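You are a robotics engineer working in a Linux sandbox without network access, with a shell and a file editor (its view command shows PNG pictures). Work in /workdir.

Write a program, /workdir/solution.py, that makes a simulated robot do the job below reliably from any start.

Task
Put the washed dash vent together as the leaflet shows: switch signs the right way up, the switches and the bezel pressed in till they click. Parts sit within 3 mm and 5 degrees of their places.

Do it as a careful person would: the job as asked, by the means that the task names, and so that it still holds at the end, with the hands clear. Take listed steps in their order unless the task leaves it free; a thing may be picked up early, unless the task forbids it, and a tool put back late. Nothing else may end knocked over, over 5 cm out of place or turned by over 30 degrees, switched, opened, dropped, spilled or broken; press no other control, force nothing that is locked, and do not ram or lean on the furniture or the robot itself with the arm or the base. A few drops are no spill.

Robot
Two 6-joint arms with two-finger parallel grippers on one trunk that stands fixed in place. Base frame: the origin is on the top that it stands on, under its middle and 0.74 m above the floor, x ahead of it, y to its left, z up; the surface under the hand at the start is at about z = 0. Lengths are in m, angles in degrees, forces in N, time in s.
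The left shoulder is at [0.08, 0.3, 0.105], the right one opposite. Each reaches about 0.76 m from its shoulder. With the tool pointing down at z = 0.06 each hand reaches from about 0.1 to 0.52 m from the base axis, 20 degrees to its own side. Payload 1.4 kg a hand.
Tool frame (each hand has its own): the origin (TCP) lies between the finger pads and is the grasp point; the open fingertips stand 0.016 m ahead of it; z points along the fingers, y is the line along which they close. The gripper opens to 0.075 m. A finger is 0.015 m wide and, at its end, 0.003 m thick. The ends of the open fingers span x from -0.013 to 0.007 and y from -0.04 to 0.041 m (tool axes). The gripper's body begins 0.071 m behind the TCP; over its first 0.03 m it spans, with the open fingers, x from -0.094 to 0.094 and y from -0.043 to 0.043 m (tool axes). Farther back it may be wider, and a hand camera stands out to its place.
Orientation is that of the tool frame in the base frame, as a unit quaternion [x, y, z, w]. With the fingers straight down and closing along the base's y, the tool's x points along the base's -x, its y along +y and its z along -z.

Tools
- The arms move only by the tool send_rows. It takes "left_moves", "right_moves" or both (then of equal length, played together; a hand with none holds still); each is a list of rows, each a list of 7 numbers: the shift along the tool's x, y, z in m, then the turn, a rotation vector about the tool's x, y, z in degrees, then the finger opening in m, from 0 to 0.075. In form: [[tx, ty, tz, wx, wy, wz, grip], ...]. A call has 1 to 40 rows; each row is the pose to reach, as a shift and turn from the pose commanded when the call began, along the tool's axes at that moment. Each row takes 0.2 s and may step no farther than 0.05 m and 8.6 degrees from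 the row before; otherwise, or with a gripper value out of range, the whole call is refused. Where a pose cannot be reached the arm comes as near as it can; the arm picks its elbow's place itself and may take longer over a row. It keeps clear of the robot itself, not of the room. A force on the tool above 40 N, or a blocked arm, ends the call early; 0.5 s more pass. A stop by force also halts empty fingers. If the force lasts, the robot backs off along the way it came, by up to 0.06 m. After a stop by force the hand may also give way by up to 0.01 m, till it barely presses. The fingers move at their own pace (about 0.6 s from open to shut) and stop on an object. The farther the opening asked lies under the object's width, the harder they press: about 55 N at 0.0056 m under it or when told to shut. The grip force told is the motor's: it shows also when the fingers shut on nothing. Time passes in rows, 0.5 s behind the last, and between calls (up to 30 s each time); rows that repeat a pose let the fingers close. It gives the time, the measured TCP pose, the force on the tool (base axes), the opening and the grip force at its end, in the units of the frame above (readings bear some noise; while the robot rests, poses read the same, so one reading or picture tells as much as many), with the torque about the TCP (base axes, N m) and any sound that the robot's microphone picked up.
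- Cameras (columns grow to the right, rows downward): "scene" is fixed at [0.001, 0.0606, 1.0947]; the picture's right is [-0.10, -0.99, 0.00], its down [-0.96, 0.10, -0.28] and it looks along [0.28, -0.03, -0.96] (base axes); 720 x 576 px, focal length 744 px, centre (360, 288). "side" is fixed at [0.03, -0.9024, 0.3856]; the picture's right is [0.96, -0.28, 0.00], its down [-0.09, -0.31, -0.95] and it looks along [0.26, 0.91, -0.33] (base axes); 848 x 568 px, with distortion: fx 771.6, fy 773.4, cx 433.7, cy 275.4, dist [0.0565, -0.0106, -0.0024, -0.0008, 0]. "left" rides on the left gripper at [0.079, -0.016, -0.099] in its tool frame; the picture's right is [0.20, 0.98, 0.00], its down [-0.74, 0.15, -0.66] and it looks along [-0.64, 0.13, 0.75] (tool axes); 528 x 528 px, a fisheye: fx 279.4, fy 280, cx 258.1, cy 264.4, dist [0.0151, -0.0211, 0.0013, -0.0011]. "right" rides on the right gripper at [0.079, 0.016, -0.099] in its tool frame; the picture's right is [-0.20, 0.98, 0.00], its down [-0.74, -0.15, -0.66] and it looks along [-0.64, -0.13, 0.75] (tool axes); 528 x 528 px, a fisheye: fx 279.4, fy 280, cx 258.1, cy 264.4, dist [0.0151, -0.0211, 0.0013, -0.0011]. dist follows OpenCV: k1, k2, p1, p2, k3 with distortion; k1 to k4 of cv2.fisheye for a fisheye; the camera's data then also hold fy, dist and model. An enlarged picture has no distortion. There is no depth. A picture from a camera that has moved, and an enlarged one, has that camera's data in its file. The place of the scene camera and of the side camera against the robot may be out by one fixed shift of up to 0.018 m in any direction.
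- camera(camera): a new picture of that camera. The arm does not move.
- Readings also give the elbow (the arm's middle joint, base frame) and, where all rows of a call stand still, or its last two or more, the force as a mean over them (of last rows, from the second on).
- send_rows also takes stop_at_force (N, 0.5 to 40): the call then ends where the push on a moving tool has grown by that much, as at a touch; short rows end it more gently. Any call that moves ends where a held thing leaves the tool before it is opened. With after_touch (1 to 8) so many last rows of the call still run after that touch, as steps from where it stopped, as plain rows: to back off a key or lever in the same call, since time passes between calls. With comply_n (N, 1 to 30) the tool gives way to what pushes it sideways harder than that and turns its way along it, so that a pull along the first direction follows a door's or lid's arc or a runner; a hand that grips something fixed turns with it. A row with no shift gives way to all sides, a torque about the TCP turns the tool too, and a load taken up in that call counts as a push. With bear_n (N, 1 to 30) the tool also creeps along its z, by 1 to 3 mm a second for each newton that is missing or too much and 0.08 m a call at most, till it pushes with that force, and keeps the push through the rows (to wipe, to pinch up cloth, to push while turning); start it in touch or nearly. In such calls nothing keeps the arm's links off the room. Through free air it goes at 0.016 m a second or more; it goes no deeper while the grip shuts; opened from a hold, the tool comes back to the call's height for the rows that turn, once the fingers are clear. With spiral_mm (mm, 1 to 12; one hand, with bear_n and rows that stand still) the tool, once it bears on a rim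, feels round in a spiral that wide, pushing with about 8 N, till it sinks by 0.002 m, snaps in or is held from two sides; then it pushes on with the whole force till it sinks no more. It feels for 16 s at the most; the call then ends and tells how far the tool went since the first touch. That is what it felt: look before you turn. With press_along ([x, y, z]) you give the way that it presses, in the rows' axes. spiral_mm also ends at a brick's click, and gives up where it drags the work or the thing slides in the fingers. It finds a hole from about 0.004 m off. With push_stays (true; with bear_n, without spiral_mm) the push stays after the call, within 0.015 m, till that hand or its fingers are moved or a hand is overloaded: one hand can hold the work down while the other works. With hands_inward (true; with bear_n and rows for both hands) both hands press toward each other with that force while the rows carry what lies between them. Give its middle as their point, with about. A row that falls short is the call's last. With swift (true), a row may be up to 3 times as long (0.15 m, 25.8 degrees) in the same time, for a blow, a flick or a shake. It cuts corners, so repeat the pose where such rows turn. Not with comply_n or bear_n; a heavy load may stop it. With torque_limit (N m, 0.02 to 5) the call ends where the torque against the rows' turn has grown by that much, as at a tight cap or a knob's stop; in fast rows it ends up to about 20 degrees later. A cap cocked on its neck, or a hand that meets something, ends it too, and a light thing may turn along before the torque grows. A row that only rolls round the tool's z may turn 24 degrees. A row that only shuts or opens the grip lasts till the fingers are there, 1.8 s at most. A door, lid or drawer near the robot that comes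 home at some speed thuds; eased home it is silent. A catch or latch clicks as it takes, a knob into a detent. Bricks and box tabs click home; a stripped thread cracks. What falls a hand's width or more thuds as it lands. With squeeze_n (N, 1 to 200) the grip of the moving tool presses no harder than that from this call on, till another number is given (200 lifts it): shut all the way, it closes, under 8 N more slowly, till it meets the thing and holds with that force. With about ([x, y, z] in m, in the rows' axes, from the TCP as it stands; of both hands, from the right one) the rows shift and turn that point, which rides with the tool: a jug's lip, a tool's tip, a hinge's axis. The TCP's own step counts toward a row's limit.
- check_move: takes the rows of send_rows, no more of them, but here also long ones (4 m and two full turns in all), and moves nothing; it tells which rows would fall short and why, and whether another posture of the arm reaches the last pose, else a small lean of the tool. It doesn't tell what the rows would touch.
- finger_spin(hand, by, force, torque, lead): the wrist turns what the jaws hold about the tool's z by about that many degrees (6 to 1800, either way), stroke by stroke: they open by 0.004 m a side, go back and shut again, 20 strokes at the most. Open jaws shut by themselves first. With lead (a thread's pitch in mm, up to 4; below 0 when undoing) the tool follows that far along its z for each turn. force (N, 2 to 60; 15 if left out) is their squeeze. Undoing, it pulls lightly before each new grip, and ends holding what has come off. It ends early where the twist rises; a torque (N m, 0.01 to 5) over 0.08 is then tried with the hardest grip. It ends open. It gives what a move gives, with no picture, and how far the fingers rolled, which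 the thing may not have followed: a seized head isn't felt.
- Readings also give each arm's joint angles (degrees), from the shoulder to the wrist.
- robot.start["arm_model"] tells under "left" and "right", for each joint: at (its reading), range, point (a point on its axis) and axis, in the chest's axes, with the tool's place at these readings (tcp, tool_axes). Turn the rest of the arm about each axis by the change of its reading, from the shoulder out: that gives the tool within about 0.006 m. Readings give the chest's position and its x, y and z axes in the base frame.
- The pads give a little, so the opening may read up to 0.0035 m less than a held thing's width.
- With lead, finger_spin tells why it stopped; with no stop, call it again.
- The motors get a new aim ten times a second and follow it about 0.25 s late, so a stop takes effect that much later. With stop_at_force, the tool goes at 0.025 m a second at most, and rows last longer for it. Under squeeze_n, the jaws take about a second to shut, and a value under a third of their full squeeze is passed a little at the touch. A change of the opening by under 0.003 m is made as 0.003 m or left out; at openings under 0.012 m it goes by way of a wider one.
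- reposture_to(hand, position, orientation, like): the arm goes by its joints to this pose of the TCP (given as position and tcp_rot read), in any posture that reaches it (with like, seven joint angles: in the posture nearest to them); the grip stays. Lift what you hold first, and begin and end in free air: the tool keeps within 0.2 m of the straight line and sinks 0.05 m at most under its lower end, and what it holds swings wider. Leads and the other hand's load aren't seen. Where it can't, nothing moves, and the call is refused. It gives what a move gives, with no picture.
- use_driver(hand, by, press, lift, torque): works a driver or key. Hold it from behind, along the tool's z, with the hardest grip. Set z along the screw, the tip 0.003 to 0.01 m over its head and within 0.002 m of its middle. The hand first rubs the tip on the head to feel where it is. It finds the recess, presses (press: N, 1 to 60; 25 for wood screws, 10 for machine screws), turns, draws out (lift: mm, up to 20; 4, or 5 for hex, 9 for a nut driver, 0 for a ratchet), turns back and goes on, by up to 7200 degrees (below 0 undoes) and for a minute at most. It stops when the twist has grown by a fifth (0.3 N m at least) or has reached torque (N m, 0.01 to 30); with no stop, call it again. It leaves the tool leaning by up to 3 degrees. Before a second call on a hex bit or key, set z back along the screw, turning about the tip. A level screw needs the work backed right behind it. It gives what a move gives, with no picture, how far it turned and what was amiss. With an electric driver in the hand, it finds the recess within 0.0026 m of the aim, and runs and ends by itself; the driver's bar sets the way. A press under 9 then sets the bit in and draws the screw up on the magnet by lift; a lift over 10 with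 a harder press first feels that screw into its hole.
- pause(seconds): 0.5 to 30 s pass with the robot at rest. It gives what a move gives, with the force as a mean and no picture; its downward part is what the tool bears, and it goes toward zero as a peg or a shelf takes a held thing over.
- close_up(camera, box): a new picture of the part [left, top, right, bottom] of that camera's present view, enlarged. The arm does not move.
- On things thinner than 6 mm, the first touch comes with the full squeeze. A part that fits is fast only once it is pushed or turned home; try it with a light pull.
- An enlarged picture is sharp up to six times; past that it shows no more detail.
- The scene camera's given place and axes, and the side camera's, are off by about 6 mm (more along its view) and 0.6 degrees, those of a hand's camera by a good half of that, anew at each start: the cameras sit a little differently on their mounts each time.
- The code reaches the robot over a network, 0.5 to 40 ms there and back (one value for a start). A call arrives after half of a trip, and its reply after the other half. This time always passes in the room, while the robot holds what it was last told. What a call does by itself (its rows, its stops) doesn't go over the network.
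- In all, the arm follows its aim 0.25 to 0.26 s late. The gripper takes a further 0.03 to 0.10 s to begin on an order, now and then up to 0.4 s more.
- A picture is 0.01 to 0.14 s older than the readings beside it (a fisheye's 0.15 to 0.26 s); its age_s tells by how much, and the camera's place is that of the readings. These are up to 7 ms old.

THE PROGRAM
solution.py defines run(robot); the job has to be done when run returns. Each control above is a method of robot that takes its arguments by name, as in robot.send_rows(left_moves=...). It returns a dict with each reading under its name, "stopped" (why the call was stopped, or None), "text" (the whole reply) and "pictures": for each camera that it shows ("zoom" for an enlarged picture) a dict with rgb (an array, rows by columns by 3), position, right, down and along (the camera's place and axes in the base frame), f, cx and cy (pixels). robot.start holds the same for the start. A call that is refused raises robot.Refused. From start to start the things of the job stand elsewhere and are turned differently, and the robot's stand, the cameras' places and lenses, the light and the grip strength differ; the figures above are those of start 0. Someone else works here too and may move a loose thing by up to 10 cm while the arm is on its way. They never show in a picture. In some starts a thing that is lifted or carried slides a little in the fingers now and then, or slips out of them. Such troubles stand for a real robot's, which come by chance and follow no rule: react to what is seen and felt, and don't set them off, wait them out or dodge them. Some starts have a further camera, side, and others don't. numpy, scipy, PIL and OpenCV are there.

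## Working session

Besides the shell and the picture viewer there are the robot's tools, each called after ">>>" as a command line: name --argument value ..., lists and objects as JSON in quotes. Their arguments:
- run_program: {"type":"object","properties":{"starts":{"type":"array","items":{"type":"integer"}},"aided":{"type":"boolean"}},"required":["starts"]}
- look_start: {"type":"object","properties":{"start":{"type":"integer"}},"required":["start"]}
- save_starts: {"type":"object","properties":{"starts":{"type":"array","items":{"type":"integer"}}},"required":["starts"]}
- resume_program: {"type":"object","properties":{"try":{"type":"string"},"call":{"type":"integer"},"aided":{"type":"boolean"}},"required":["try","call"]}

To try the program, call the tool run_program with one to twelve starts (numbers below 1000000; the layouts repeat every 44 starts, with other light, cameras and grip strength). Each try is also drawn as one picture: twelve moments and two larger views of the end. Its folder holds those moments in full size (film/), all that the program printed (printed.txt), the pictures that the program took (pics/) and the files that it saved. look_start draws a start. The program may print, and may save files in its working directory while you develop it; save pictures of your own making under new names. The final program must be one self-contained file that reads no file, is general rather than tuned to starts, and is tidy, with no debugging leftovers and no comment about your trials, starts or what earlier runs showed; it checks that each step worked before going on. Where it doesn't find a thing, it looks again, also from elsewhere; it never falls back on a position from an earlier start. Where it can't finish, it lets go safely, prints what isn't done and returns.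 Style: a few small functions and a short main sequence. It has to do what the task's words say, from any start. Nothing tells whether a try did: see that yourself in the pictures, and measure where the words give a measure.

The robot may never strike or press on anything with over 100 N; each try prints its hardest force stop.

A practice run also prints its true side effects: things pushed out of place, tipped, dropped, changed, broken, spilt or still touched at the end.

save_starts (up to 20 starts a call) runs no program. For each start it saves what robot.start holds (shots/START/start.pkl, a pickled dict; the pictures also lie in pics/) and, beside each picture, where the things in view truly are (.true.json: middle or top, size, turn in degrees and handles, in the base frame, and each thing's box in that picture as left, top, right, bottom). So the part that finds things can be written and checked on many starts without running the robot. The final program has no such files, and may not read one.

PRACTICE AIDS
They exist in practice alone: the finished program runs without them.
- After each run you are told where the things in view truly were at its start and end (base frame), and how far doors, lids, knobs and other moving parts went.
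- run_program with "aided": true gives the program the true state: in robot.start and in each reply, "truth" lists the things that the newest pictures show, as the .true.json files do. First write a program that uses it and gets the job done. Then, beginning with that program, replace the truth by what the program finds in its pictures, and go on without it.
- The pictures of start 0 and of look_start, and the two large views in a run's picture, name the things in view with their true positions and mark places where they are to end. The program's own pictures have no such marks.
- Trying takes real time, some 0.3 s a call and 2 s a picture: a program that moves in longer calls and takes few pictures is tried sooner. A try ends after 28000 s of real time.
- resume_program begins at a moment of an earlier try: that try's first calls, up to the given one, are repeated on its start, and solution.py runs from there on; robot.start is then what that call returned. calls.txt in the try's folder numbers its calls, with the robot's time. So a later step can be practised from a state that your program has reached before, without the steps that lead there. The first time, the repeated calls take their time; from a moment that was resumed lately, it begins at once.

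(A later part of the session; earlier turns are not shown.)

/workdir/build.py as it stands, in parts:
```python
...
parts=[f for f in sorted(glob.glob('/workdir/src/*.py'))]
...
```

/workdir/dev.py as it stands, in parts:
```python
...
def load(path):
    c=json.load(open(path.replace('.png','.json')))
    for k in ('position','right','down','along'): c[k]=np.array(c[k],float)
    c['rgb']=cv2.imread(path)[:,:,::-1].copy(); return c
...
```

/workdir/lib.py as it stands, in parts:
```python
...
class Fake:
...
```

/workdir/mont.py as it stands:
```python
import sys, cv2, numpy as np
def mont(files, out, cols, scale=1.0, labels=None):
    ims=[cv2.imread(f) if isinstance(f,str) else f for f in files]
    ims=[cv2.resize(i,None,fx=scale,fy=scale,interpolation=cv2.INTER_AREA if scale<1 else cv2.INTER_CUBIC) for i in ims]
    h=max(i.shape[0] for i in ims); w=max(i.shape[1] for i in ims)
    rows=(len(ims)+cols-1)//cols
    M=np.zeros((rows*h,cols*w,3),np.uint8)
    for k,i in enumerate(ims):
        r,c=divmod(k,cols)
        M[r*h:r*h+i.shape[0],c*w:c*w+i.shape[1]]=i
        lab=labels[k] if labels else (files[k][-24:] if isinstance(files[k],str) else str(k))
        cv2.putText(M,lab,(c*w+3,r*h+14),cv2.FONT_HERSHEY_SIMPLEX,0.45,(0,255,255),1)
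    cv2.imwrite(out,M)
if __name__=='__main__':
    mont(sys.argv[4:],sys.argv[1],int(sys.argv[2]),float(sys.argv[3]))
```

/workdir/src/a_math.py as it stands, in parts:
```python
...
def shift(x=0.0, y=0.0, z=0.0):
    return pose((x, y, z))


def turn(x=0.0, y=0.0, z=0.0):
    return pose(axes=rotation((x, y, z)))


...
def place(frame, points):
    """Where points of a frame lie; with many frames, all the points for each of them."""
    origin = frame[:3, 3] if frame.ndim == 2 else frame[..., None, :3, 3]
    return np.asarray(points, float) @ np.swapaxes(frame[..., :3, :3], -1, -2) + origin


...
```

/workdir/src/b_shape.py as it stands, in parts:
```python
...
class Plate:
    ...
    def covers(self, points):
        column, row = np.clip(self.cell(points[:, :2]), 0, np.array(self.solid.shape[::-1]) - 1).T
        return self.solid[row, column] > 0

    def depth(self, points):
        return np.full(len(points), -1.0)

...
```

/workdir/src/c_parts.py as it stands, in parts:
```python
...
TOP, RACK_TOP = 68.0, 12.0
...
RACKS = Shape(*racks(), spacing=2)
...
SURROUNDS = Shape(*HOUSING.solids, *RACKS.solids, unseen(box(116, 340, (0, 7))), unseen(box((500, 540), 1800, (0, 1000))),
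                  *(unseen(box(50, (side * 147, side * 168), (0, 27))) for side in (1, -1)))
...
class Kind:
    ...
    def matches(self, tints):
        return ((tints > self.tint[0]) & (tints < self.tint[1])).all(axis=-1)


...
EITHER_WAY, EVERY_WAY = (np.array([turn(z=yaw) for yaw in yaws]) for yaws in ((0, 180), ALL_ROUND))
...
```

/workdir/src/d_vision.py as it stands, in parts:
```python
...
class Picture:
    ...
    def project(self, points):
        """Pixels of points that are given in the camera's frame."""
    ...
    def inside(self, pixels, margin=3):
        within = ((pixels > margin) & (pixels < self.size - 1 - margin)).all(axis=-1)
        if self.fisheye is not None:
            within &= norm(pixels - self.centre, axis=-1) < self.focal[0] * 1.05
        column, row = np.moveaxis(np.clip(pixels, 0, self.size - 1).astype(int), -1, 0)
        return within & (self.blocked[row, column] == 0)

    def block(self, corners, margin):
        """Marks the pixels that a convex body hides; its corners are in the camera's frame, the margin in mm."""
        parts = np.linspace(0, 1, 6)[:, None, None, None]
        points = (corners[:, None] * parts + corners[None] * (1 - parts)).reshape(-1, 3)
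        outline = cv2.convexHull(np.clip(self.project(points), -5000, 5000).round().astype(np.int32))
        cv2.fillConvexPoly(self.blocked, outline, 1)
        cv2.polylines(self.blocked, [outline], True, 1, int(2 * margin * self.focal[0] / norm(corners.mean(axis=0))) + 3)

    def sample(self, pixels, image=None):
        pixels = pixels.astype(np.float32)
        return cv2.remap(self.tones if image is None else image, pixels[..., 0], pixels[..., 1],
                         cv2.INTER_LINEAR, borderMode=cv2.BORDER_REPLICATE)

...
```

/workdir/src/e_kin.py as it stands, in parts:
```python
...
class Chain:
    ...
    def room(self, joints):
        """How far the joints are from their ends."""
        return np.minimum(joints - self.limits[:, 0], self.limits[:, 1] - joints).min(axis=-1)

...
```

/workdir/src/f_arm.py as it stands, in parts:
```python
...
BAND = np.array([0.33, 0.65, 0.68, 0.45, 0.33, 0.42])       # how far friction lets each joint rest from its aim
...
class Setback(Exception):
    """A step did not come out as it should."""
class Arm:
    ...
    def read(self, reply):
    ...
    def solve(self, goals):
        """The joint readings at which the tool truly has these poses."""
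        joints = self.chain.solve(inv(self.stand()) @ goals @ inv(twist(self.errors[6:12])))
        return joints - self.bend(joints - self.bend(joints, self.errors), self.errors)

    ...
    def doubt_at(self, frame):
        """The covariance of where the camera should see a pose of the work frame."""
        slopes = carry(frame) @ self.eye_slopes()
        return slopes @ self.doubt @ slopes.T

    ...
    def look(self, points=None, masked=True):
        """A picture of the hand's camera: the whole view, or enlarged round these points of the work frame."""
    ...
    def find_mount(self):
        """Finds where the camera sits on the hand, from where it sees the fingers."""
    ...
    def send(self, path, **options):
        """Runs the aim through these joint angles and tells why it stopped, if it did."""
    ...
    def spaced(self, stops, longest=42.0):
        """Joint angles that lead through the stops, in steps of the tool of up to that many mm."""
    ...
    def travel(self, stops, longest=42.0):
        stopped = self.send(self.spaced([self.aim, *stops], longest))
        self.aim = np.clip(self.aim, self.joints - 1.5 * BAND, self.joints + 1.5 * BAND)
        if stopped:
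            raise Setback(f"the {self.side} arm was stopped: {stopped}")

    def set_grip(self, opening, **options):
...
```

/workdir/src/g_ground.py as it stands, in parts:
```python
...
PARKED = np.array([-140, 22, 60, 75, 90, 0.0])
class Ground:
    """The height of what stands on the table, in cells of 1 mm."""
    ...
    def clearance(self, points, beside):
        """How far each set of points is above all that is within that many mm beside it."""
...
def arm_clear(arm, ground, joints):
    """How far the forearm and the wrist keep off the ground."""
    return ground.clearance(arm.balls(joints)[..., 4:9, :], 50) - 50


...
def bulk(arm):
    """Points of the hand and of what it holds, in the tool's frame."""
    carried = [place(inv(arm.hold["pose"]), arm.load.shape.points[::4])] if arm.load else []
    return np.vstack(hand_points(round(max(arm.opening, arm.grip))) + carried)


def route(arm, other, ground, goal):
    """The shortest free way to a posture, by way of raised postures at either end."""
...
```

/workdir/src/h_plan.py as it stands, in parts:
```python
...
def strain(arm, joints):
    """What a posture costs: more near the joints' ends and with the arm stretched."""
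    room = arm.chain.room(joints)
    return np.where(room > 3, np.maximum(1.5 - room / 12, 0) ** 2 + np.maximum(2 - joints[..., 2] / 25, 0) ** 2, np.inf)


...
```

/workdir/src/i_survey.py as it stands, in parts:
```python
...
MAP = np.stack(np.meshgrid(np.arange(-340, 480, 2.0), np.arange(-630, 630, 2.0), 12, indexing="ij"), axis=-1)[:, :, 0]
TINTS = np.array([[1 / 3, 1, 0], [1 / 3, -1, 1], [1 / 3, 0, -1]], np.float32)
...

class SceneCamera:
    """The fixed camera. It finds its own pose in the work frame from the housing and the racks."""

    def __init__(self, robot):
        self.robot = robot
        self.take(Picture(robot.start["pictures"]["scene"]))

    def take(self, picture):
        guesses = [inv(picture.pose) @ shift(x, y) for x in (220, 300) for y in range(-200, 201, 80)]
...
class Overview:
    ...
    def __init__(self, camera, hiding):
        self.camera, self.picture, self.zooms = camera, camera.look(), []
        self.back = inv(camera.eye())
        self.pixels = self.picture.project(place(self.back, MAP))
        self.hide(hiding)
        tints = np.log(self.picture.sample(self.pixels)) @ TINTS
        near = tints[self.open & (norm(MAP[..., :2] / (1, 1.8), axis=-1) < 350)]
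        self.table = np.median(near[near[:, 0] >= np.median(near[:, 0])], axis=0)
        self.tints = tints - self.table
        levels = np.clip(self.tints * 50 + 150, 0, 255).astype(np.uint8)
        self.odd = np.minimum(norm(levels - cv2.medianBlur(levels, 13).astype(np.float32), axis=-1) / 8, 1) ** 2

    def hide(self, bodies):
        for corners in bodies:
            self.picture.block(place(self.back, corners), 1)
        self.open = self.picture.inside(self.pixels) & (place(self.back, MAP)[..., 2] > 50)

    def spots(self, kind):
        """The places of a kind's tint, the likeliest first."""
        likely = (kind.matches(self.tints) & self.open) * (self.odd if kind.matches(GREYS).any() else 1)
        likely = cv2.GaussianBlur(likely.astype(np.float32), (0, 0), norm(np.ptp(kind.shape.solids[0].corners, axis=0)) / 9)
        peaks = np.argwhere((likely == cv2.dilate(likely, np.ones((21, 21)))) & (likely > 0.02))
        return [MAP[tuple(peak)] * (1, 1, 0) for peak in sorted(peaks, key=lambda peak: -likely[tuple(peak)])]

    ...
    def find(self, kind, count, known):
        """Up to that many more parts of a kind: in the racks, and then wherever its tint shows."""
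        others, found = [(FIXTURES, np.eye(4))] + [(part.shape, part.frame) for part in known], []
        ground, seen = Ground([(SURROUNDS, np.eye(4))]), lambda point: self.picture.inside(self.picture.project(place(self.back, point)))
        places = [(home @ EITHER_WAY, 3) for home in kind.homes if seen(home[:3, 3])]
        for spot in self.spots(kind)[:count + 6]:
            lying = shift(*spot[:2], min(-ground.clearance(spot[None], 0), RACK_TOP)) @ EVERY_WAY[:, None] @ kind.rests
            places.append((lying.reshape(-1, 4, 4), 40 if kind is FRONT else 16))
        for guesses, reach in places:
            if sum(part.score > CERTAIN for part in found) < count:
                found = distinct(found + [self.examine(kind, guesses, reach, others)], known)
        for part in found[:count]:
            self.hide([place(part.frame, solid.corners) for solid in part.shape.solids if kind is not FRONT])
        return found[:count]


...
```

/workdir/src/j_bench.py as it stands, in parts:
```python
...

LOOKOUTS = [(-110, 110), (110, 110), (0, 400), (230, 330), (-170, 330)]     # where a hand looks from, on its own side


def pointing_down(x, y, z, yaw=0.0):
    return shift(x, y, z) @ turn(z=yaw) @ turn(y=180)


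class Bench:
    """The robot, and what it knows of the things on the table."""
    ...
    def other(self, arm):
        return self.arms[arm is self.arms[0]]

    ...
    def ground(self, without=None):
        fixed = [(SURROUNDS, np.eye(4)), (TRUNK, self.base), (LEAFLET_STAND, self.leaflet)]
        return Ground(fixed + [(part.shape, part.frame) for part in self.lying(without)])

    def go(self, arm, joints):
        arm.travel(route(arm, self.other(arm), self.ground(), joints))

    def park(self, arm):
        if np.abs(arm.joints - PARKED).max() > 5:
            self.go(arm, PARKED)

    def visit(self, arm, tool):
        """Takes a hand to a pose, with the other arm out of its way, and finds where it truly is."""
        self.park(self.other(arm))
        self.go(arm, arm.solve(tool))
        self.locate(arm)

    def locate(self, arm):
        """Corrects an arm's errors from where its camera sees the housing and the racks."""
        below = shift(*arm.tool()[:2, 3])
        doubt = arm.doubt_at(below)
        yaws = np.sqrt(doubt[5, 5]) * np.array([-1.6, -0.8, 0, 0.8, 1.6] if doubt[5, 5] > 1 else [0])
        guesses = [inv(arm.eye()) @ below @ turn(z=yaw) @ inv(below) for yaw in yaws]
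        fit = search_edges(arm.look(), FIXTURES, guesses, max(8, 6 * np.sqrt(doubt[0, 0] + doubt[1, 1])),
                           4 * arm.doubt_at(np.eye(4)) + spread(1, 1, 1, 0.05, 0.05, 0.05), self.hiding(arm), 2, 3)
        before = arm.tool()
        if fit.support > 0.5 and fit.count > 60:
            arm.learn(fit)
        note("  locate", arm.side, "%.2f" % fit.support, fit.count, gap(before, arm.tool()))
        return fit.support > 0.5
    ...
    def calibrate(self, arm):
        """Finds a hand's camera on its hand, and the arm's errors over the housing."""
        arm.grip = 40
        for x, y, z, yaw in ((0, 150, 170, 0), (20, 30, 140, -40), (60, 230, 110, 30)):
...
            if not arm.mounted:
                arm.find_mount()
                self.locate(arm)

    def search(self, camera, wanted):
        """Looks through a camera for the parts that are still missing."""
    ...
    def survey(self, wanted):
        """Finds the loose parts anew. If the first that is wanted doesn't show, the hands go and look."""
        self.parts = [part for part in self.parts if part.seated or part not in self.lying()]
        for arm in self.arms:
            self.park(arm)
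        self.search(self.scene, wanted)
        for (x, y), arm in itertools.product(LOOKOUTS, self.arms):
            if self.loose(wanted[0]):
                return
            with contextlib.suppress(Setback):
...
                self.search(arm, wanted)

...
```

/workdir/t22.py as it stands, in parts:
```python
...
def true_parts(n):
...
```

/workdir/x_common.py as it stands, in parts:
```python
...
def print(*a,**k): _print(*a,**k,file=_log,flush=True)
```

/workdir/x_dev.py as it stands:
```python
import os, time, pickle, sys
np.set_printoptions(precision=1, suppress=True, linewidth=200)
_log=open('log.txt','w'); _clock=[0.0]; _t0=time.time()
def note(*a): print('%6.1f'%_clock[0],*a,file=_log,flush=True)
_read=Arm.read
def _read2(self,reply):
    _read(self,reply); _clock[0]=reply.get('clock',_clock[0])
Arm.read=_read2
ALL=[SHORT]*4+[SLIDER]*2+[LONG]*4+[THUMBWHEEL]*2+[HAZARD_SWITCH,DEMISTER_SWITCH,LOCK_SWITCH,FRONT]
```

```bash
cd /workdir && echo "sys.stderr=_log" >> x_dev.py; grep -v examine runs/016_start0/log.txt | cut -c1-300 | head -30; grep examine runs/016_start0/log.txt | head -20; grep -n -A4 "^TRUNK" src/c_parts.py
```

```text
  11.4 survey [('beze', 144, -27, 16, 0.48), ('slid', 232, 329, 10, 0.67), ('slid', -222, 94, 4, 0.43), ('haza', 221, -282, 28, 0.89)]
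  44.3   locate left 0.82 500 [-1.1 13.1 -4.1  0.2  0.8 -1.5]
  44.3 survey [('beze', 144, -27, 16, 0.48), ('slid', 232, 329, 10, 0.67), ('slid', -222, 94, 4, 0.43), ('haza', 221, -282, 28, 0.89)]
  77.7   locate right 0.85 500 [-3.3 19.1  4.  -1.3 -2.5  3.9]
  77.7 survey [('beze', 144, -27, 16, 0.48), ('slid', 232, 329, 10, 0.67), ('slid', -222, 94, 4, 0.43), ('haza', 221, -282, 28, 0.89)]
 113.1   locate left 0.85 500 [-1.5  1.6 -3.9  0.5 -0.8 -0.4]
 113.1 survey [('beze', 144, -27, 16, 0.48), ('slid', 232, 329, 10, 0.67), ('slid', -222, 94, 4, 0.43), ('haza', 221, -282, 28, 0.89)]
 141.8   locate right 0.00 0 [ 0.  0.  0. -0.  0. -0.]
 141.8 survey [('beze', 144, -27, 16, 0.48), ('slid', 232, 329, 10, 0.67), ('slid', -222, 94, 4, 0.43), ('haza', 221, -282, 28, 0.89)]
 155.4   locate left 0.81 500 [-2.6 -0.5 -0.4  0.6 -0.3 -0.3]
 155.4 survey [('beze', 144, -27, 16, 0.48), ('slid', 232, 329, 10, 0.67), ('slid', -222, 94, 4, 0.43), ('haza', 221, -282, 28, 0.89)]
 183.5   locate right 0.91 500 [-2.1 -3.1 -2.5 -0.3 -0.2  0.5]
 183.5 survey [('beze', 144, -27, 16, 0.48), ('slid', 232, 329, 10, 0.67), ('slid', -222, 94, 4, 0.43), ('haza', 221, -282, 28, 0.89)]
 207.1   locate left 0.00 0 [ 0.  0.  0.  0. -0.  0.]
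 207.1 survey [('beze', 144, -27, 16, 0.48), ('slid', 232, 329, 10, 0.67), ('slid', -222, 94, 4, 0.43), ('haza', 221, -282, 28, 0.89)]
 211.2   locate right 0.00 0 [ 0.  0. -0.  0.  0. -0.]
 211.2 survey [('beze', 144, -27, 16, 0.48), ('slid', 232, 329, 10, 0.67), ('slid', -222, 94, 4, 0.43), ('haza', 221, -282, 28, 0.89)]
 217.5   locate left 0.84 500 [ 2.1 -2.1  0.5  0.2  0.1  0.4]
 217.5 survey [('beze', 144, -27, 16, 0.48), ('slid', 232, 329, 10, 0.67), ('slid', -222, 94, 4, 0.43), ('haza', 221, -282, 28, 0.89)]
 241.5   locate right 0.95 257 [ 5.1  4.7  1.9 -0.4  0.8 -0.7]
 241.5 survey [('beze', 144, -27, 16, 0.48), ('slid', 232, 329, 10, 0.67), ('slid', -222, 94, 4, 0.43), ('haza', 221, -282, 28, 0.89)]
 241.5 real 421
 264.3   locate left 0.91 500 [-0.1  0.4 -0.3  0.   0.  -0. ]
 264.3   locate left 0.88 500 [ 0.2 -0.8  0.5  0.   0.   0.2]
 266.7   locate left 0.92 500 [ 0.2  1.   1.6 -0.1  0.4 -0.4]
 269.5   locate left 0.90 500 [ 0.6 -1.6  1.   0.1  0.   0.7]
 269.5 True [  80.5  -16.2 -101.7] [0.3 0.2 0.8 0.2 0.1 0.1]
 281.6   locate right 0.92 500 [ 0.6  1.7 -1.1  0.  -0.3 -0.2]
 281.6   locate right 0.36 500 [0. 0. 0. 0. 0. 0.]
 282.9   locate right 0.84 500 [ 0.7  0.4 -1.3  0.1 -0.1 -0.3]
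  11.4    examine bezel [143.7 -26.5  16. ] support 0.48 tint 0.62 count 0.54
  11.4    examine bezel [141.8  54.1  16. ] support 0.47 tint 0.57 count 0.54
  11.4    examine slider vane [ 40.8 271.6  28.1] support 0.29 tint 0.00 count 0.42
  11.4    examine slider vane [104.5 272.   26.4] support 0.32 tint 0.00 count 0.42
  11.4    examine slider vane [231.6 328.7  10. ] support 0.67 tint 1.00 count 0.42
  11.4    examine slider vane [-221.8   94.5    4. ] support 0.43 tint 1.00 count 0.42
  11.4    examine hazard switch [ 161.8 -272.6   27.6] support 0.20 tint 0.00 count 0.65
  11.4    examine hazard switch [ 221.1 -282.4   27.9] support 0.89 tint 1.00 count 0.71
  11.4    examine demister switch [ 161.6 -327.1   27. ] support 0.21 tint 0.00 count 0.66
  11.4    examine demister switch [  32.4 -447.7   26.8] support 0.80 tint 1.00 count 0.69
  11.4    examine short vane [ -30.  -275.2   27.2] support 0.78 tint 0.62 count 0.50
  11.4    examine short vane [   2.1 -275.2   27. ] support 0.76 tint 0.71 count 0.50
  11.4    examine short vane [  34.3 -275.4   26. ] support 0.69 tint 0.50 count 0.49
  11.4    examine short vane [  66.5 -275.6   25.4] support 0.62 tint 0.50 count 0.49
  11.4    examine short vane [ 148.1 -175.6   -5.5] support 0.47 tint 0.25 count 0.23
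  11.4    examine short vane [   1.2 -274.3   30.4] support 0.76 tint 0.62 count 0.51
  11.4    examine short vane [  31.3 -191.1   24.4] support 0.38 tint 0.25 count 0.57
  11.4    examine short vane [ 146.7 -122.1    2.2] support 0.47 tint 0.00 count 0.46
  11.4    examine short vane [147.4 122.8  23.4] support 0.46 tint 0.75 count 0.43
  11.4    examine short vane [-204.7  353.    19.4] support 0.19 tint 0.50 count 0.57
36:TRUNK = Shape(unseen(box((-300, 12), 44, (0, 1000))),
37-              *(unseen([(x, y, z) for x, y in circle(*ring) for z in (0, top)])
38-                for *ring, top in ((0, 0, 52, 50), (0, 0, 40, 110), (60, 300, 40, 150), (60, -300, 40, 150))),
39-              *(unseen(box((24, 96), (y - 100, y + 100), (0, 2))) for y in (300, -300)))
40-LEAFLET = Shape(Plate(oblong(150, 0, 300, 423), [], 0, -3), spacing=4)
```

```bash
cd /workdir && ls runs/016_start0/pics | grep -v zoom | grep png | tr '\n' ' '; python3 mont.py v/a.png 4 0.7 $(ls runs/016_start0/pics/*_{right,left}.png | sort | sed -n '3p;5p;7p;9p;11p;15p;17p;21p')
```

```text
000_left.png 000_right.png 000_scene.png 000_side.png 005_scene.png 035_left.png 036_left.png 069_right.png 070_right.png 108_left.png 109_left.png 130_right.png 131_right.png 141_left.png 142_left.png 169_right.png 170_right.png 193_left.png 194_left.png 200_right.png 201_right.png 211_left.png 212_left.png 229_right.png 230_right.png 240_left.png 242_left.png 244_left.png 246_left.png 250_right.png 252_right.png 254_right.png 256_right.png 
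```

View /workdir/v/a.png

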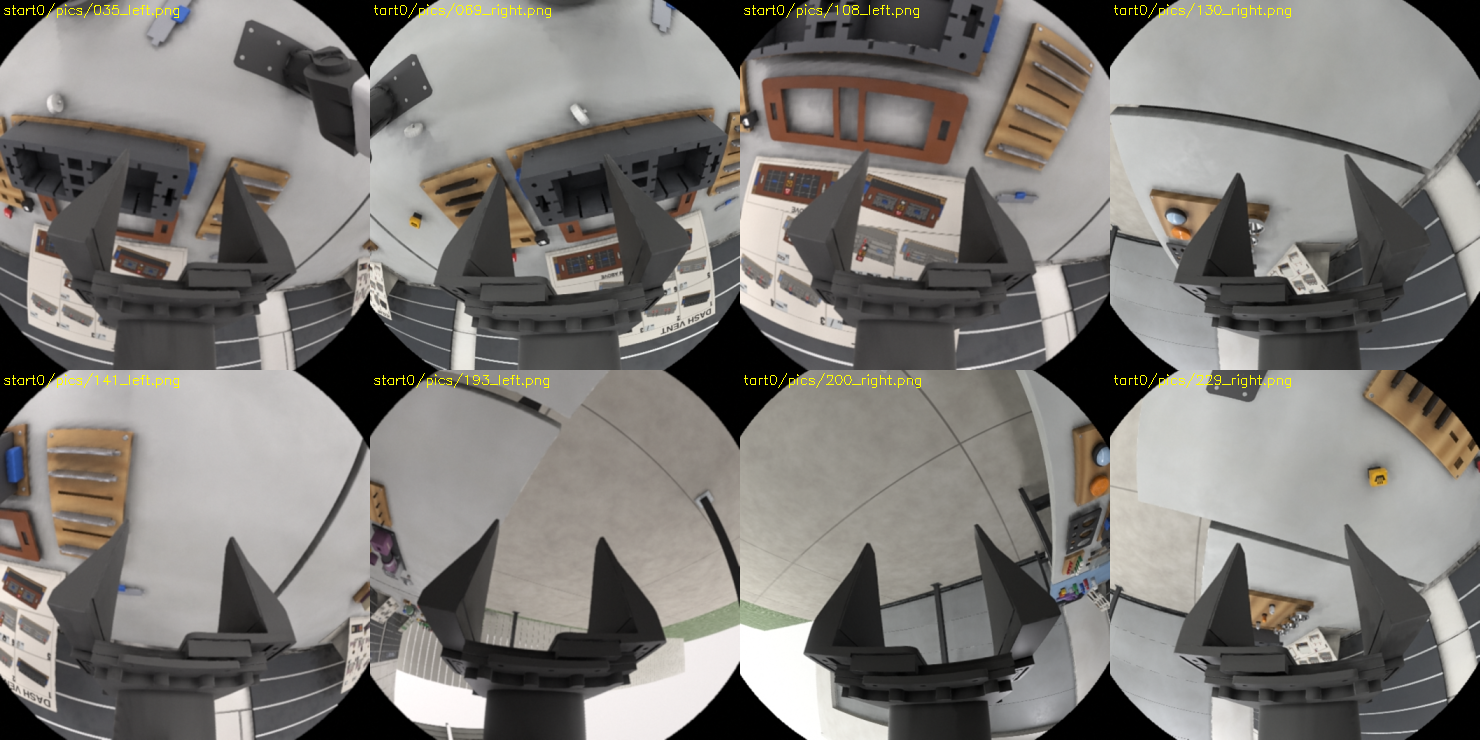

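```bash
cd /workdir && grep -n -B4 -A1 "camera" runs/016_start0/calls.txt | grep -v close_up | cut -c1-330 | sed -n 18,40p
```

```text
--
110-110 137.7 s send_rows
111-111 141.8 s send_rows
112:112 141.8 s camera
113:113 141.9 s camera
--
119-119 150.8 s send_rows
120-120 155.4 s send_rows
121:121 155.5 s camera
122:122 155.7 s camera
--
145-145 178.7 s send_rows
146-146 183.5 s send_rows
147:147 183.5 s camera
148:148 183.7 s camera
--
167-167 205.3 s send_rows
168-168 207.1 s send_rows
169:169 207.2 s camera
170:170 207.2 s camera
173-173 209.3 s send_rows
174-174 211.2 s send_rows
175:175 211.2 s camera
```

```bash
cd /workdir && cat > t26.py <<'E'
from t22 import *
r=Fake(0); b=Bench(r)
for a in b.arms: a.joints=PARKED.copy(); a.aim=PARKED.copy()
for (x,y),a in itertools.product(LOOKOUTS,b.arms):
    q=a.solve(pointing_down(x,a.sign*y,150)); print(a.side,x,y,q,a.chain.room(q))
    try: print(np.array(route(a,b.other(a),b.ground(),q)))
    except Setback as e: print(e)
E
python3 t26.py 2>&1 | head -40
```

```text
left -110 110 [ 45.16 -13.55 110.26  82.94  89.84  45.18] 5.058893637944635
[[ 45.16 -13.55 110.26  82.94  89.84  45.18]]
right -110 110 [57.45  0.48 97.76 81.23 89.81 57.43] 6.765769252389077
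[[57.45  0.48 97.76 81.23 89.81 57.43]]
left 110 110 [21.97 29.18 60.98 89.28 89.92 21.99] -1.2767007649018325
[[21.97 29.18 60.98 89.28 89.92 21.99]]
right 110 110 [32.2  42.39 39.16 97.81 89.88 32.18] -9.811722226863964
[[32.2  42.39 39.16 97.81 89.88 32.18]]
left 0 400 [-28.82   4.66  93.34  81.56  90.11 -28.8 ] 6.440542671820637
[[-28.82   4.66  93.34  81.56  90.11 -28.8 ]]
right 0 400 [-12.78  -1.71  99.98  81.39  90.05 -12.79] 6.611939179884473
[[-12.78  -1.71  99.98  81.39  90.05 -12.79]]
left 230 330 [ -8.37  93.01 -57.43 144.1   90.04  -8.35] -59.4328115746285
[[ -8.37  93.01 -57.43 144.1   90.04  -8.35]]
right 230 330 [  1.36  92.76 -57.43 144.36  89.99   1.35] -59.430538043599746
[[  1.36  92.76 -57.43 144.36  89.99   1.35]]
left -170 330 [-39.29 -34.56 122.29  92.09  90.15 -39.27] -4.094526788559861
[[-39.29 -34.56 122.29  92.09  90.15 -39.27]]
right -170 330 [  7.43 -39.92 124.13  95.75  89.97   7.41] -7.750582957783891
[[  7.43 -39.92 124.13  95.75  89.97   7.41]]
```

```bash
cd /workdir && for f in 130_right 193_left 200_right 229_right; do python3 -c "
import json,sys; d=json.load(open('runs/016_start0/pics/$f.json')); print(d['position'],d['along'])"; done; sed -n 100,113p runs/016_start0/calls.txt | tr '\n' ';'; ls runs/016_start0
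```

```text
[0.3222, -0.4648, 0.2609] [0.3334, -0.6851, -0.6476]
[-0.0327, 0.604, 0.2773] [-0.3993, 0.7674, -0.5018]
[-0.037, -0.5975, 0.2799] [-0.4274, -0.7568, -0.4948]
[0.126, -0.3608, 0.285] [0.3568, -0.6522, -0.6688]
100 124.2 s close_up;101 124.4 s close_up;102 125.5 s close_up;103 126.0 s close_up;104 126.5 s close_up;105 127.0 s close_up;106 127.5 s close_up;107 128.1 s close_up;108 128.7 s close_up;109 130.7 s close_up;110 137.7 s send_rows;111 141.8 s send_rows;112 141.8 s camera;113 141.9 s camera;calls.txt
film
film.png
log.txt
parts.pkl
pics
printed.txt
solution.py
```

```bash
cd /workdir && python3 - <<'E'
def sub(f,a,b):
    s=open(f).read(); assert a in s,(f,a); open(f,'w').write(s.replace(a,b))
sub('src/b_shape.py','return np.full(len(points), -1.0)','return np.full(len(points), -np.inf)')
sub('src/i_survey.py','''        self.camera, self.picture, self.zooms = camera, camera.look(), []
        self.back = inv(camera.eye())
        self.pixels = self.picture.project(place(self.back, MAP))
        self.hide(hiding)
        tints = np.log(self.picture.sample(self.pixels)) @ TINTS
        near = tints[self.open & (norm(MAP[..., :2] / (1, 1.8), axis=-1) < 350)]
''','''        picture = camera.look()
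        self.camera, self.zooms, self.back = camera, [], inv(camera.eye())
        points = place(self.back, MAP)
        tints = np.log(picture.sample(picture.project(points))) @ TINTS
        self.open = (picture.inside(picture.project(points)) & (points[..., 2] > 50)).astype(np.uint8)
        near = tints[(self.open > 0) & (norm(MAP[..., :2] / (1, 2), axis=-1) < 300)]
        self.hide(hiding)
''')
sub('src/i_survey.py','''        for corners in bodies:
            self.picture.block(place(self.back, corners), 1)
        self.open = self.picture.inside(self.pixels) & (place(self.back, MAP)[..., 2] > 50)
''','''        """Leaves out what these convex bodies hide."""
        eye = inv(self.back)[:3, 3]
        for corners in bodies:
            shadow = eye + (corners - eye) * (eye[2] - MAP[0, 0, 2]) / np.maximum(eye[2] - corners[:, 2:], 10)
            cv2.fillConvexPoly(self.open, cv2.convexHull(map_cell(shadow)[:, ::-1].copy()), 0)
''')
sub('src/i_survey.py','''class SceneCamera:''','''def map_cell(points):
    return np.round((points - MAP[0, 0])[..., :2] / 2).astype(np.int32)


class SceneCamera:''')
sub('src/i_survey.py','(kind.matches(self.tints) & self.open) * (','kind.matches(self.tints) * self.open * (')
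sub('src/i_survey.py','norm(np.ptp(kind.shape.solids[0].corners, axis=0)) / 9)','norm(np.ptp(kind.shape.solids[0].corners, axis=0)[:2]) / 7)')
sub('src/i_survey.py','''        ground, seen = Ground([(SURROUNDS, np.eye(4))]), lambda point: self.picture.inside(self.picture.project(place(self.back, point)))
        places = [(home @ EITHER_WAY, 3) for home in kind.homes if seen(home[:3, 3])]
''','''        places = [(home @ EITHER_WAY, 3) for home in kind.homes if self.open[tuple(map_cell(home[:3, 3]))]]
''')
sub('src/i_survey.py','min(-ground.clearance(spot[None], 0), RACK_TOP))','RACK_TOP * any(rack.covers(spot[None]) for rack in RACKS.solids))')
sub('src/j_bench.py','''LOOKOUTS = [(-110, 110), (110, 110), (0, 400), (230, 330), (-170, 330)]     # where a hand looks from, on its own side


def pointing_down(x, y, z, yaw=0.0):
    return shift(x, y, z) @ turn(z=yaw) @ turn(y=180)
''','''LOOKOUTS = [(-90, 90), (110, 90), (0, 380), (250, 300), (-170, 200), (0, 0)]     # where each hand looks, on its own side
''')
sub('src/j_bench.py','''    def go(self, arm, joints):
        arm.travel(''','''    def go(self, arm, joints):
        if arm.chain.room(joints) < 1:
            raise Setback(f"the {arm.side} arm can't reach there")
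        arm.travel(''')
sub('src/j_bench.py','''        self.go(arm, arm.solve(tool))
        self.locate(arm)
''','''        self.go(arm, arm.solve(tool))
        if not arm.mounted:
            arm.find_mount()
        self.locate(arm)

    def overlook(self, arm, x, y):
        """Takes a hand to where its camera has a good view of a place on the table."""
        tools = np.array([shift(x, y) @ yaw @ turn(y=180 - tilt) @ shift(-40, 0, -170) for yaw in EVERY_WAY for tilt in (0, 15, 30)])
        ground, joints = self.ground(), arm.solve(tools)
        clear = np.minimum(ground.clearance(place(tools, bulk(arm)), 40) - 30, arm_clear(arm, ground, joints)) > 0
        costs = np.where(clear, strain(arm, joints) + 5 * tools[:, 2, 2] + abs(joints[:, 5]) / 300, np.inf)
        if np.isinf(costs.min()):
            raise Setback(f"the {arm.side} hand can't look there")
        self.visit(arm, tools[costs.argmin()])
''')
sub('src/j_bench.py','''        for x, y, z, yaw in ((0, 150, 170, 0), (20, 30, 140, -40), (60, 230, 110, 30)):
            self.visit(arm, pointing_down(x, arm.sign * y, z, arm.sign * yaw))
            if not arm.mounted:
                arm.find_mount()
                self.locate(arm)
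''','''        for x, y in ((0, 160), (-20, 0)):
            self.overlook(arm, x, arm.sign * y)
''')
sub('src/j_bench.py','self.visit(arm, pointing_down(x, arm.sign * y, 150))','self.overlook(arm, x, arm.sign * y)')
sub('src/f_arm.py','''        stopped = self.send(self.spaced([self.aim, *stops], longest))
        self.aim = np.clip(self.aim, self.joints - 1.5 * BAND, self.joints + 1.5 * BAND)
        if stopped:
            raise Setback(f"the {self.side} arm was stopped: {stopped}")
''','''        path = self.spaced([self.aim, *stops], longest)
        for piece in np.array_split(path, len(path) // 41 + 1):
            stopped = self.send(piece)
            self.aim = np.clip(self.aim, self.joints - 1.5 * BAND, self.joints + 1.5 * BAND)
            if stopped or np.abs(piece[-1] - self.joints).max() > 5:
                raise Setback(f"the {self.side} arm fell short ({stopped})")
''')
E
cat > x_sv.py <<'E'
def run(robot):
    b=Bench(robot)
    for a in b.arms: b.park(a)
    b.survey(ALL); note('real %.0f'%(time.time()-_t0))
    pickle.dump([(p.kind.name,p.frame,p.score) for p in b.parts],open('parts.pkl','wb'))
    for a in b.arms: b.calibrate(a); note(a.mounted,a.mount[:3,3],np.sqrt(np.diag(a.doubt_at(shift(z=80)))))
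    for k in (0,1):
        b.parts=[]; a=b.arms[k]; b.overlook(a,-90 if k else 110,a.sign*90); b.search(a,ALL)
E
python3 build.py x_dev.py x_sv.py && python3 -c "import solution"; cat > t27.py <<'E'
from t22 import *
for d in sys.argv[1:]:
    n=int(d.split('start')[1]); got=pickle.load(open(d+'/parts.pkl','rb')); s='%2d '%n; used=set()
    for p in true_parts(n):
        mid=(p.shape.corners.max(0)+p.shape.corners.min(0))/2
        c=[(norm(place(F,mid)-place(p.frame,mid)),i) for i,(nm,F,sc) in enumerate(got) if nm==p.kind.name]
        if not c or min(c)[0]>15: s+=' MISSING:'+p.kind.name; continue
        e,i=min(c); used.add(i); s+=' %s %.0f/%.2f'%(p.kind.name[:2],e,got[i][2])
    print(s,[('FALSE',g[0],g[1][:3,3].round(),g[2]) for i,g in enumerate(got) if i not in used])
E
```

```text
1261 lines
```

>>> run_program --starts '[8,12,31]'

```text
start 8: the program ran to its end; ended at 114 s after 61 calls; force stops 0; side effects: none; picture: runs/017_start8/film.png
truly, at the start (base frame, m): short vane middle [0.24, -0.245, 0.016], turned -90.0 degrees; short vane middle [0.272, -0.245, 0.016], turned -90.0 degrees; short vane middle [0.304, -0.245, 0.016], turned -90.0 degrees; short vane middle [0.336, -0.245, 0.016], turned -90.0 degrees; long vane middle [0.25, 0.305, 0.017], turned -90.0 degrees; long vane middle [0.282, 0.305, 0.017], turned -90.0 degrees; long vane middle [0.346, 0.305, 0.017], turned -90.0 degrees; long vane middle [0.41, 0.305, 0.017], turned -90.0 degrees; slider vane middle [0.449, 0.405, 0.004], turned 121.0 degrees; slider vane middle [0.147, 0.183, 0.004], turned -150.0 degrees; vent thumbwheel middle [0.478, -0.279, 0.015], turned -68.0 degrees; vent thumbwheel middle [0.215, -0.154, 0.011], turned -87.0 degrees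; hazard switch middle [0.495, -0.157, 0.014], turned -62.0 degrees; demister switch middle [0.569, -0.291, 0.014], turned 89.0 degrees; lock switch middle [0.369, -0.152, 0.014], turned 82.0 degrees; vent bezel middle [0.408, 0.08, 0.009], turned -88.0 degrees
truly, at the end (base frame, m): short vane middle [0.24, -0.245, 0.016], turned -90.0 degrees; short vane middle [0.272, -0.245, 0.016], turned -90.0 degrees; short vane middle [0.304, -0.245, 0.016], turned -90.0 degrees; short vane middle [0.336, -0.245, 0.016], turned -90.0 degrees; long vane middle [0.25, 0.305, 0.017], turned -90.0 degrees; long vane middle [0.282, 0.305, 0.017], turned -90.0 degrees; long vane middle [0.346, 0.305, 0.017], turned -90.0 degrees; long vane middle [0.41, 0.305, 0.017], turned -90.0 degrees; slider vane middle [0.449, 0.405, 0.004], turned 121.0 degrees; slider vane middle [0.147, 0.183, 0.004], turned -150.0 degrees; vent thumbwheel middle [0.478, -0.279, 0.015], turned -68.0 degrees; vent thumbwheel middle [0.215, -0.154, 0.011], turned -87.0 degrees; hazard switch middle [0.495, -0.157, 0.014], turned -62.0 degrees; demister switch middle [0.569, -0.291, 0.014], turned 89.0 degrees; lock switch middle [0.369, -0.152, 0.014], turned 82.0 degrees; vent bezel middle [0.408, 0.08, 0.009], turned -88.0 degrees

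start 12: the program ran to its end; ended at 119 s after 68 calls; force stops 0; side effects: none; picture: runs/017_start12/film.png
truly, at the start (base frame, m): short vane middle [0.24, -0.145, 0.016], turned -90.0 degrees; short vane middle [0.272, -0.145, 0.016], turned -90.0 degrees; short vane middle [0.304, -0.145, 0.016], turned -90.0 degrees; short vane middle [0.336, -0.145, 0.016], turned -90.0 degrees; long vane middle [0.25, 0.405, 0.017], turned -90.0 degrees; long vane middle [0.282, 0.405, 0.017], turned -90.0 degrees; long vane middle [0.346, 0.405, 0.017], turned -90.0 degrees; long vane middle [0.41, 0.405, 0.017], turned -90.0 degrees; slider vane middle [0.14, 0.459, 0.004], turned 63.0 degrees; slider vane middle [0.526, 0.221, 0.004], turned 89.0 degrees; vent thumbwheel middle [0.203, 0.053, 0.015], turned 161.0 degrees; vent thumbwheel middle [0.34, 0.027, 0.015], turned 0.0 degrees; hazard switch middle [0.503, -0.117, 0.014], turned 2.0 degrees; demister switch middle [0.427, -0.242, 0.014], turned -74.0 degrees; lock switch middle [0.42, -0.033, 0.014], turned -48.0 degrees; vent bezel middle [0.438, 0.163, 0.009], turned -83.0 degrees
truly, at the end (base frame, m): short vane middle [0.24, -0.145, 0.016], turned -90.0 degrees; short vane middle [0.272, -0.145, 0.016], turned -90.0 degrees; short vane middle [0.304, -0.145, 0.016], turned -90.0 degrees; short vane middle [0.336, -0.145, 0.016], turned -90.0 degrees; long vane middle [0.25, 0.405, 0.017], turned -90.0 degrees; long vane middle [0.282, 0.405, 0.017], turned -90.0 degrees; long vane middle [0.346, 0.405, 0.017], turned -90.0 degrees; long vane middle [0.41, 0.405, 0.017], turned -90.0 degrees; slider vane middle [0.14, 0.459, 0.004], turned 63.0 degrees; slider vane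 middle [0.526, 0.221, 0.004], turned 89.0 degrees; vent thumbwheel middle [0.203, 0.053, 0.015], turned 161.0 degrees; vent thumbwheel middle [0.34, 0.027, 0.015], turned 0.0 degrees; hazard switch middle [0.503, -0.117, 0.014], turned 2.0 degrees; demister switch middle [0.427, -0.242, 0.014], turned -74.0 degrees; lock switch middle [0.42, -0.033, 0.014], turned -48.0 degrees; vent bezel middle [0.438, 0.163, 0.009], turned -83.0 degrees

start 31: the program ran to its end; ended at 106 s after 75 calls; force stops 0; side effects: none; picture: runs/017_start31/film.png
truly, at the start (base frame, m): short vane middle [0.24, -0.445, 0.016], turned -90.0 degrees; short vane middle [0.272, -0.445, 0.016], turned -90.0 degrees; short vane middle [0.304, -0.445, 0.016], turned -90.0 degrees; short vane middle [0.336, -0.445, 0.016], turned -90.0 degrees; long vane middle [0.25, 0.105, 0.017], turned -90.0 degrees; long vane middle [0.282, 0.105, 0.017], turned -90.0 degrees; long vane middle [0.346, 0.105, 0.017], turned -90.0 degrees; long vane middle [0.41, 0.105, 0.017], turned -90.0 degrees; slider vane middle [0.377, 0.223, 0.004], turned 25.0 degrees; slider vane middle [0.154, 0.055, 0.004], turned -156.0 degrees; vent thumbwheel middle [0.349, -0.593, 0.015], turned 113.0 degrees; vent thumbwheel middle [0.096, -0.519, 0.015], turned -118.0 degrees; hazard switch middle [0.585, -0.344, 0.014], turned 112.0 degrees; demister switch middle [0.64, -0.381, 0.014], turned -85.0 degrees; lock switch middle [0.531, -0.382, 0.014], turned 52.0 degrees; vent bezel middle [0.414, -0.188, 0.009], turned -88.0 degrees
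truly, at the end (base frame, m): short vane middle [0.24, -0.445, 0.016], turned -90.0 degrees; short vane middle [0.272, -0.445, 0.016], turned -90.0 degrees; short vane middle [0.304, -0.445, 0.016], turned -90.0 degrees; short vane middle [0.336, -0.445, 0.016], turned -90.0 degrees; long vane middle [0.25, 0.105, 0.017], turned -90.0 degrees; long vane middle [0.282, 0.105, 0.017], turned -90.0 degrees; long vane middle [0.346, 0.105, 0.017], turned -90.0 degrees; long vane middle [0.41, 0.105, 0.017], turned -90.0 degrees; slider vane middle [0.377, 0.223, 0.004], turned 25.0 degrees; slider vane middle [0.154, 0.055, 0.004], turned -156.0 degrees; vent thumbwheel middle [0.349, -0.593, 0.015], turned 113.0 degrees; vent thumbwheel middle [0.096, -0.519, 0.015], turned -118.0 degrees; hazard switch middle [0.585, -0.344, 0.014], turned 112.0 degrees; demister switch middle [0.64, -0.381, 0.014], turned -85.0 degrees; lock switch middle [0.531, -0.382, 0.014], turned 52.0 degrees; vent bezel middle [0.414, -0.188, 0.009], turned -88.0 degrees
```

```bash
cd /workdir && python3 t27.py runs/017_start*; grep -v examine runs/017_start12/log.txt | cut -c1-420; grep "examine thumb" runs/017_start12/log.txt | cut -c8-100 | head -14
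```

```text
12  sh 1/0.74 sh 13/0.89 sh 4/0.89 MISSING:short vane MISSING:long vane lo 1/0.59 lo 4/0.63 lo 2/0.62 sl 3/0.55 sl 1/0.65 th 3/0.72 th 2/0.84 ha 1/0.82 de 1/0.82 lo 1/0.83 be 2/0.84 [('FALSE', 'short vane', array([158., 163.,   1.]), np.float64(0.6083189395966387)), ('FALSE', 'long vane', array([296., -61.,  29.]), np.float64(0.58018089237277))]
31  sh 1/0.68 sh 1/0.76 sh 1/0.75 sh 1/0.75 lo 0/0.60 lo 2/0.73 lo 1/0.68 lo 1/0.71 sl 2/0.47 sl 1/0.47 th 6/0.68 th 2/0.63 ha 2/0.84 de 4/0.86 lo 2/0.84 be 1/0.90 []
 8  sh 1/0.91 sh 1/0.71 MISSING:short vane sh 1/0.71 lo 1/0.63 lo 1/0.73 lo 1/0.66 lo 7/0.67 sl 4/0.52 sl 1/0.49 th 3/0.63 MISSING:thumbwheel ha 1/0.77 de 1/0.79 lo 3/0.82 be 1/0.96 [('FALSE', 'short vane', array([71., -9., 22.]), np.float64(0.6384875008261326)), ('FALSE', 'thumbwheel', array([78., 55., 16.]), np.float64(0.5495652005605418))]
  11.2 survey [('beze', 167, 32, 19, 0.84), ('slid', 265, 91, 4, 0.65), ('slid', -121, 324, 8, 0.55), ('haza', 233, -247, 29, 0.82), ('demi', 157, -372, 29, 0.82), ('shor', 33, -275, 31, 0.89), ('shor', 0, -275, 40, 0.89), ('shor', -30, -275, 28, 0.74), ('shor', 158, 163, 1, 0.61), ('lock', 150, -163, 28, 0.83), ('long', 79, 274, 29, 0.63), ('long', 139, 274, 31, 0.62), ('long', 12, 275, 28, 0.59), ('long', 296, -61,
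  11.2 real 44
  36.5   locate left 0.91 500 [ 6.4 -0.2 -0.2  0.8  3.   1. ]
  38.7   locate left 0.90 500 [ 1.3 12.1 -0.3 -0.9  0.4 -1.1]
  38.7 True [ 78.8 -15.2 -98.8] [0.3 0.3 0.4 0.1 0.2 0.1]
  52.5   locate right 0.54 500 [ 18.  -20.   13.5  -0.9   2.3  -2.7]
  54.6   locate right 0.54 500 [-4.6 -8.1  0.9  1.   0.2 -0.3]
  54.6 True [ 75.3  18.2 -95.7] [0.4 0.6 0.6 0.2 0.2 0.1]
  68.9   locate left 0.95 500 [-0.   5.4  0.2 -0.3 -0.3 -1. ]
solution.py:119: RuntimeWarning: invalid value encountered in cast
  return np.round((points - self.low) * 4).astype(np.int32)
  68.9 survey [('beze', 175, 45, 18, 0.84), ('slid', 17, 171, 23, 0.37), ('haza', 262, -256, 14, 0.69), ('demi', 188, -380, 17, 0.73), ('shor', 71, 13, 25, 0.69), ('shor', 78, -76, 24, 0.5), ('lock', 159, -151, 8, 0.68), ('long', 442, -643, 5, 0.82), ('long', 132, 289, 17, 0.63), ('long', 164, 30, 12, 0.5), ('long', 74, 289, 19, 0.46), ('thum', 149, 52, 20, 0.51)]
 100.0   locate right 0.50 500 [  1.  -11.3  -1.1   1.5   0.2   0.6]
 100.0 survey [('slid', -106, 347, 12, 0.6), ('shor', 114, 170, 1, 0.67), ('shor', 114, -32, -2, 0.63), ('lock', 3, -179, 4, 0.6), ('long', 285, -163, 14, 0.68), ('long', 144, -163, -3, 0.46), ('long', 247, 42, 35, 0.43), ('thum', -58, -77, 15, 0.66), ('thum', 118, -111, 15, 0.59)]
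   examine thumbwheel [ 111.  -299.8   18.2] support 0.33 tint 0.00 count 0.36
   examine thumbwheel [ 111.3 -250.2   17.6] support 0.40 tint 0.00 count 0.38
   examine thumbwheel [-67.2 -77.3  17.4] support 0.72 tint 1.00 count 0.32
   examine thumbwheel [  70.6 -102.6   12.5] support 0.84 tint 0.71 count 0.36
   examine thumbwheel [ 109.7 -251.4   18.9] support 0.31 tint 0.00 count 0.32
   examine thumbwheel [ 143.8 -171.6   18.2] support 0.62 tint 0.00 count 0.32
   examine thumbwheel [239.  132.2   6.8] support 0.21 tint 0.88 count 0.35
   examine thumbwheel [  91.3 -166.8   17.9] support 0.43 tint 0.35 count 0.39
   examine thumbwheel [148.5  51.8  20. ] support 0.51 tint 0.54 count 0.34
   examine thumbwheel [ 240.1 -213.7   27.2] support 0.59 tint 0.00 count 0.35
   examine thumbwheel [ 78.4 225.6  27.4] support 0.31 tint 0.12 count 0.38
   examine thumbwheel [127.1 228.4  30.3] support 0.44 tint 0.10 count 0.38
   examine thumbwheel [ 76.9 242.8  26.4] support 0.41 tint 0.31 count 0.37
   examine thumbwheel [ 111.  -249.4   15.2] support 0.37 tint 0.00 count 0.31
```

```bash
cd /workdir && ls runs/017_start12/pics/*_right.png; ls runs/017_start12/pics | grep -B2 _right.png | grep zoom.png; grep locate runs/017_start{8,31}/log.txt | cut -c1-100; f=$(ls runs/017_start12/pics/*_right.png | sed -n 2p); n=$(basename $f | cut -c1-3); z=$(printf "runs/017_start12/pics/%03d_zoom.png" $((10#$n-1))); python3 mont.py v/a.png 2 1 $z $f
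```

```text
runs/017_start12/pics/000_right.png
runs/017_start12/pics/039_right.png
runs/017_start12/pics/041_right.png
runs/017_start12/pics/063_right.png
runs/017_start12/pics/064_right.png
038_zoom.png
058_zoom.png
runs/017_start8/log.txt:  34.7   locate left 0.70 500 [-8.1 12.9 -2.9 -0.5 -1.4  0.4]
runs/017_start8/log.txt:  36.8   locate left 0.87 500 [ 2.2  7.2  1.5 -1.   0.2 -1.5]
runs/017_start8/log.txt:  50.9   locate right 0.90 500 [-9.9 -8.6  0.1 -0.3  0.8 -1.8]
runs/017_start8/log.txt:  53.0   locate right 0.91 500 [  4.7 -12.   -2.9   0.7   0.5   1.2]
runs/017_start8/log.txt:  67.0   locate left 0.76 500 [-1.6  4.8 -3.4 -1.1 -0.4 -0.7]
runs/017_start8/log.txt:  99.4   locate right 0.83 500 [-6.   0.6 -1.4  0.2 -0.7  0.5]
runs/017_start31/log.txt:  32.6   locate left 0.90 500 [-13.7   0.4   8.8   1.   -0.8  -2.3]
runs/017_start31/log.txt:  34.6   locate left 0.88 500 [ 0.9 -0.5 -5.   0.1 -0.1  0.3]
runs/017_start31/log.txt:  48.2   locate right 0.93 500 [-15.4  -1.4   1.1  -0.   -0.6   3.6]
runs/017_start31/log.txt:  50.3   locate right 0.86 500 [ 3.3 -9.2  0.2  0.8  0.2  1.1]
runs/017_start31/log.txt:  64.5   locate left 0.92 500 [-1.6 13.2 -6.7 -1.1 -0.8 -0.8]
runs/017_start31/log.txt:  90.3   locate right 0.87 500 [-0.4  0.2 -1.7  0.1 -0.1  0.3]
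```

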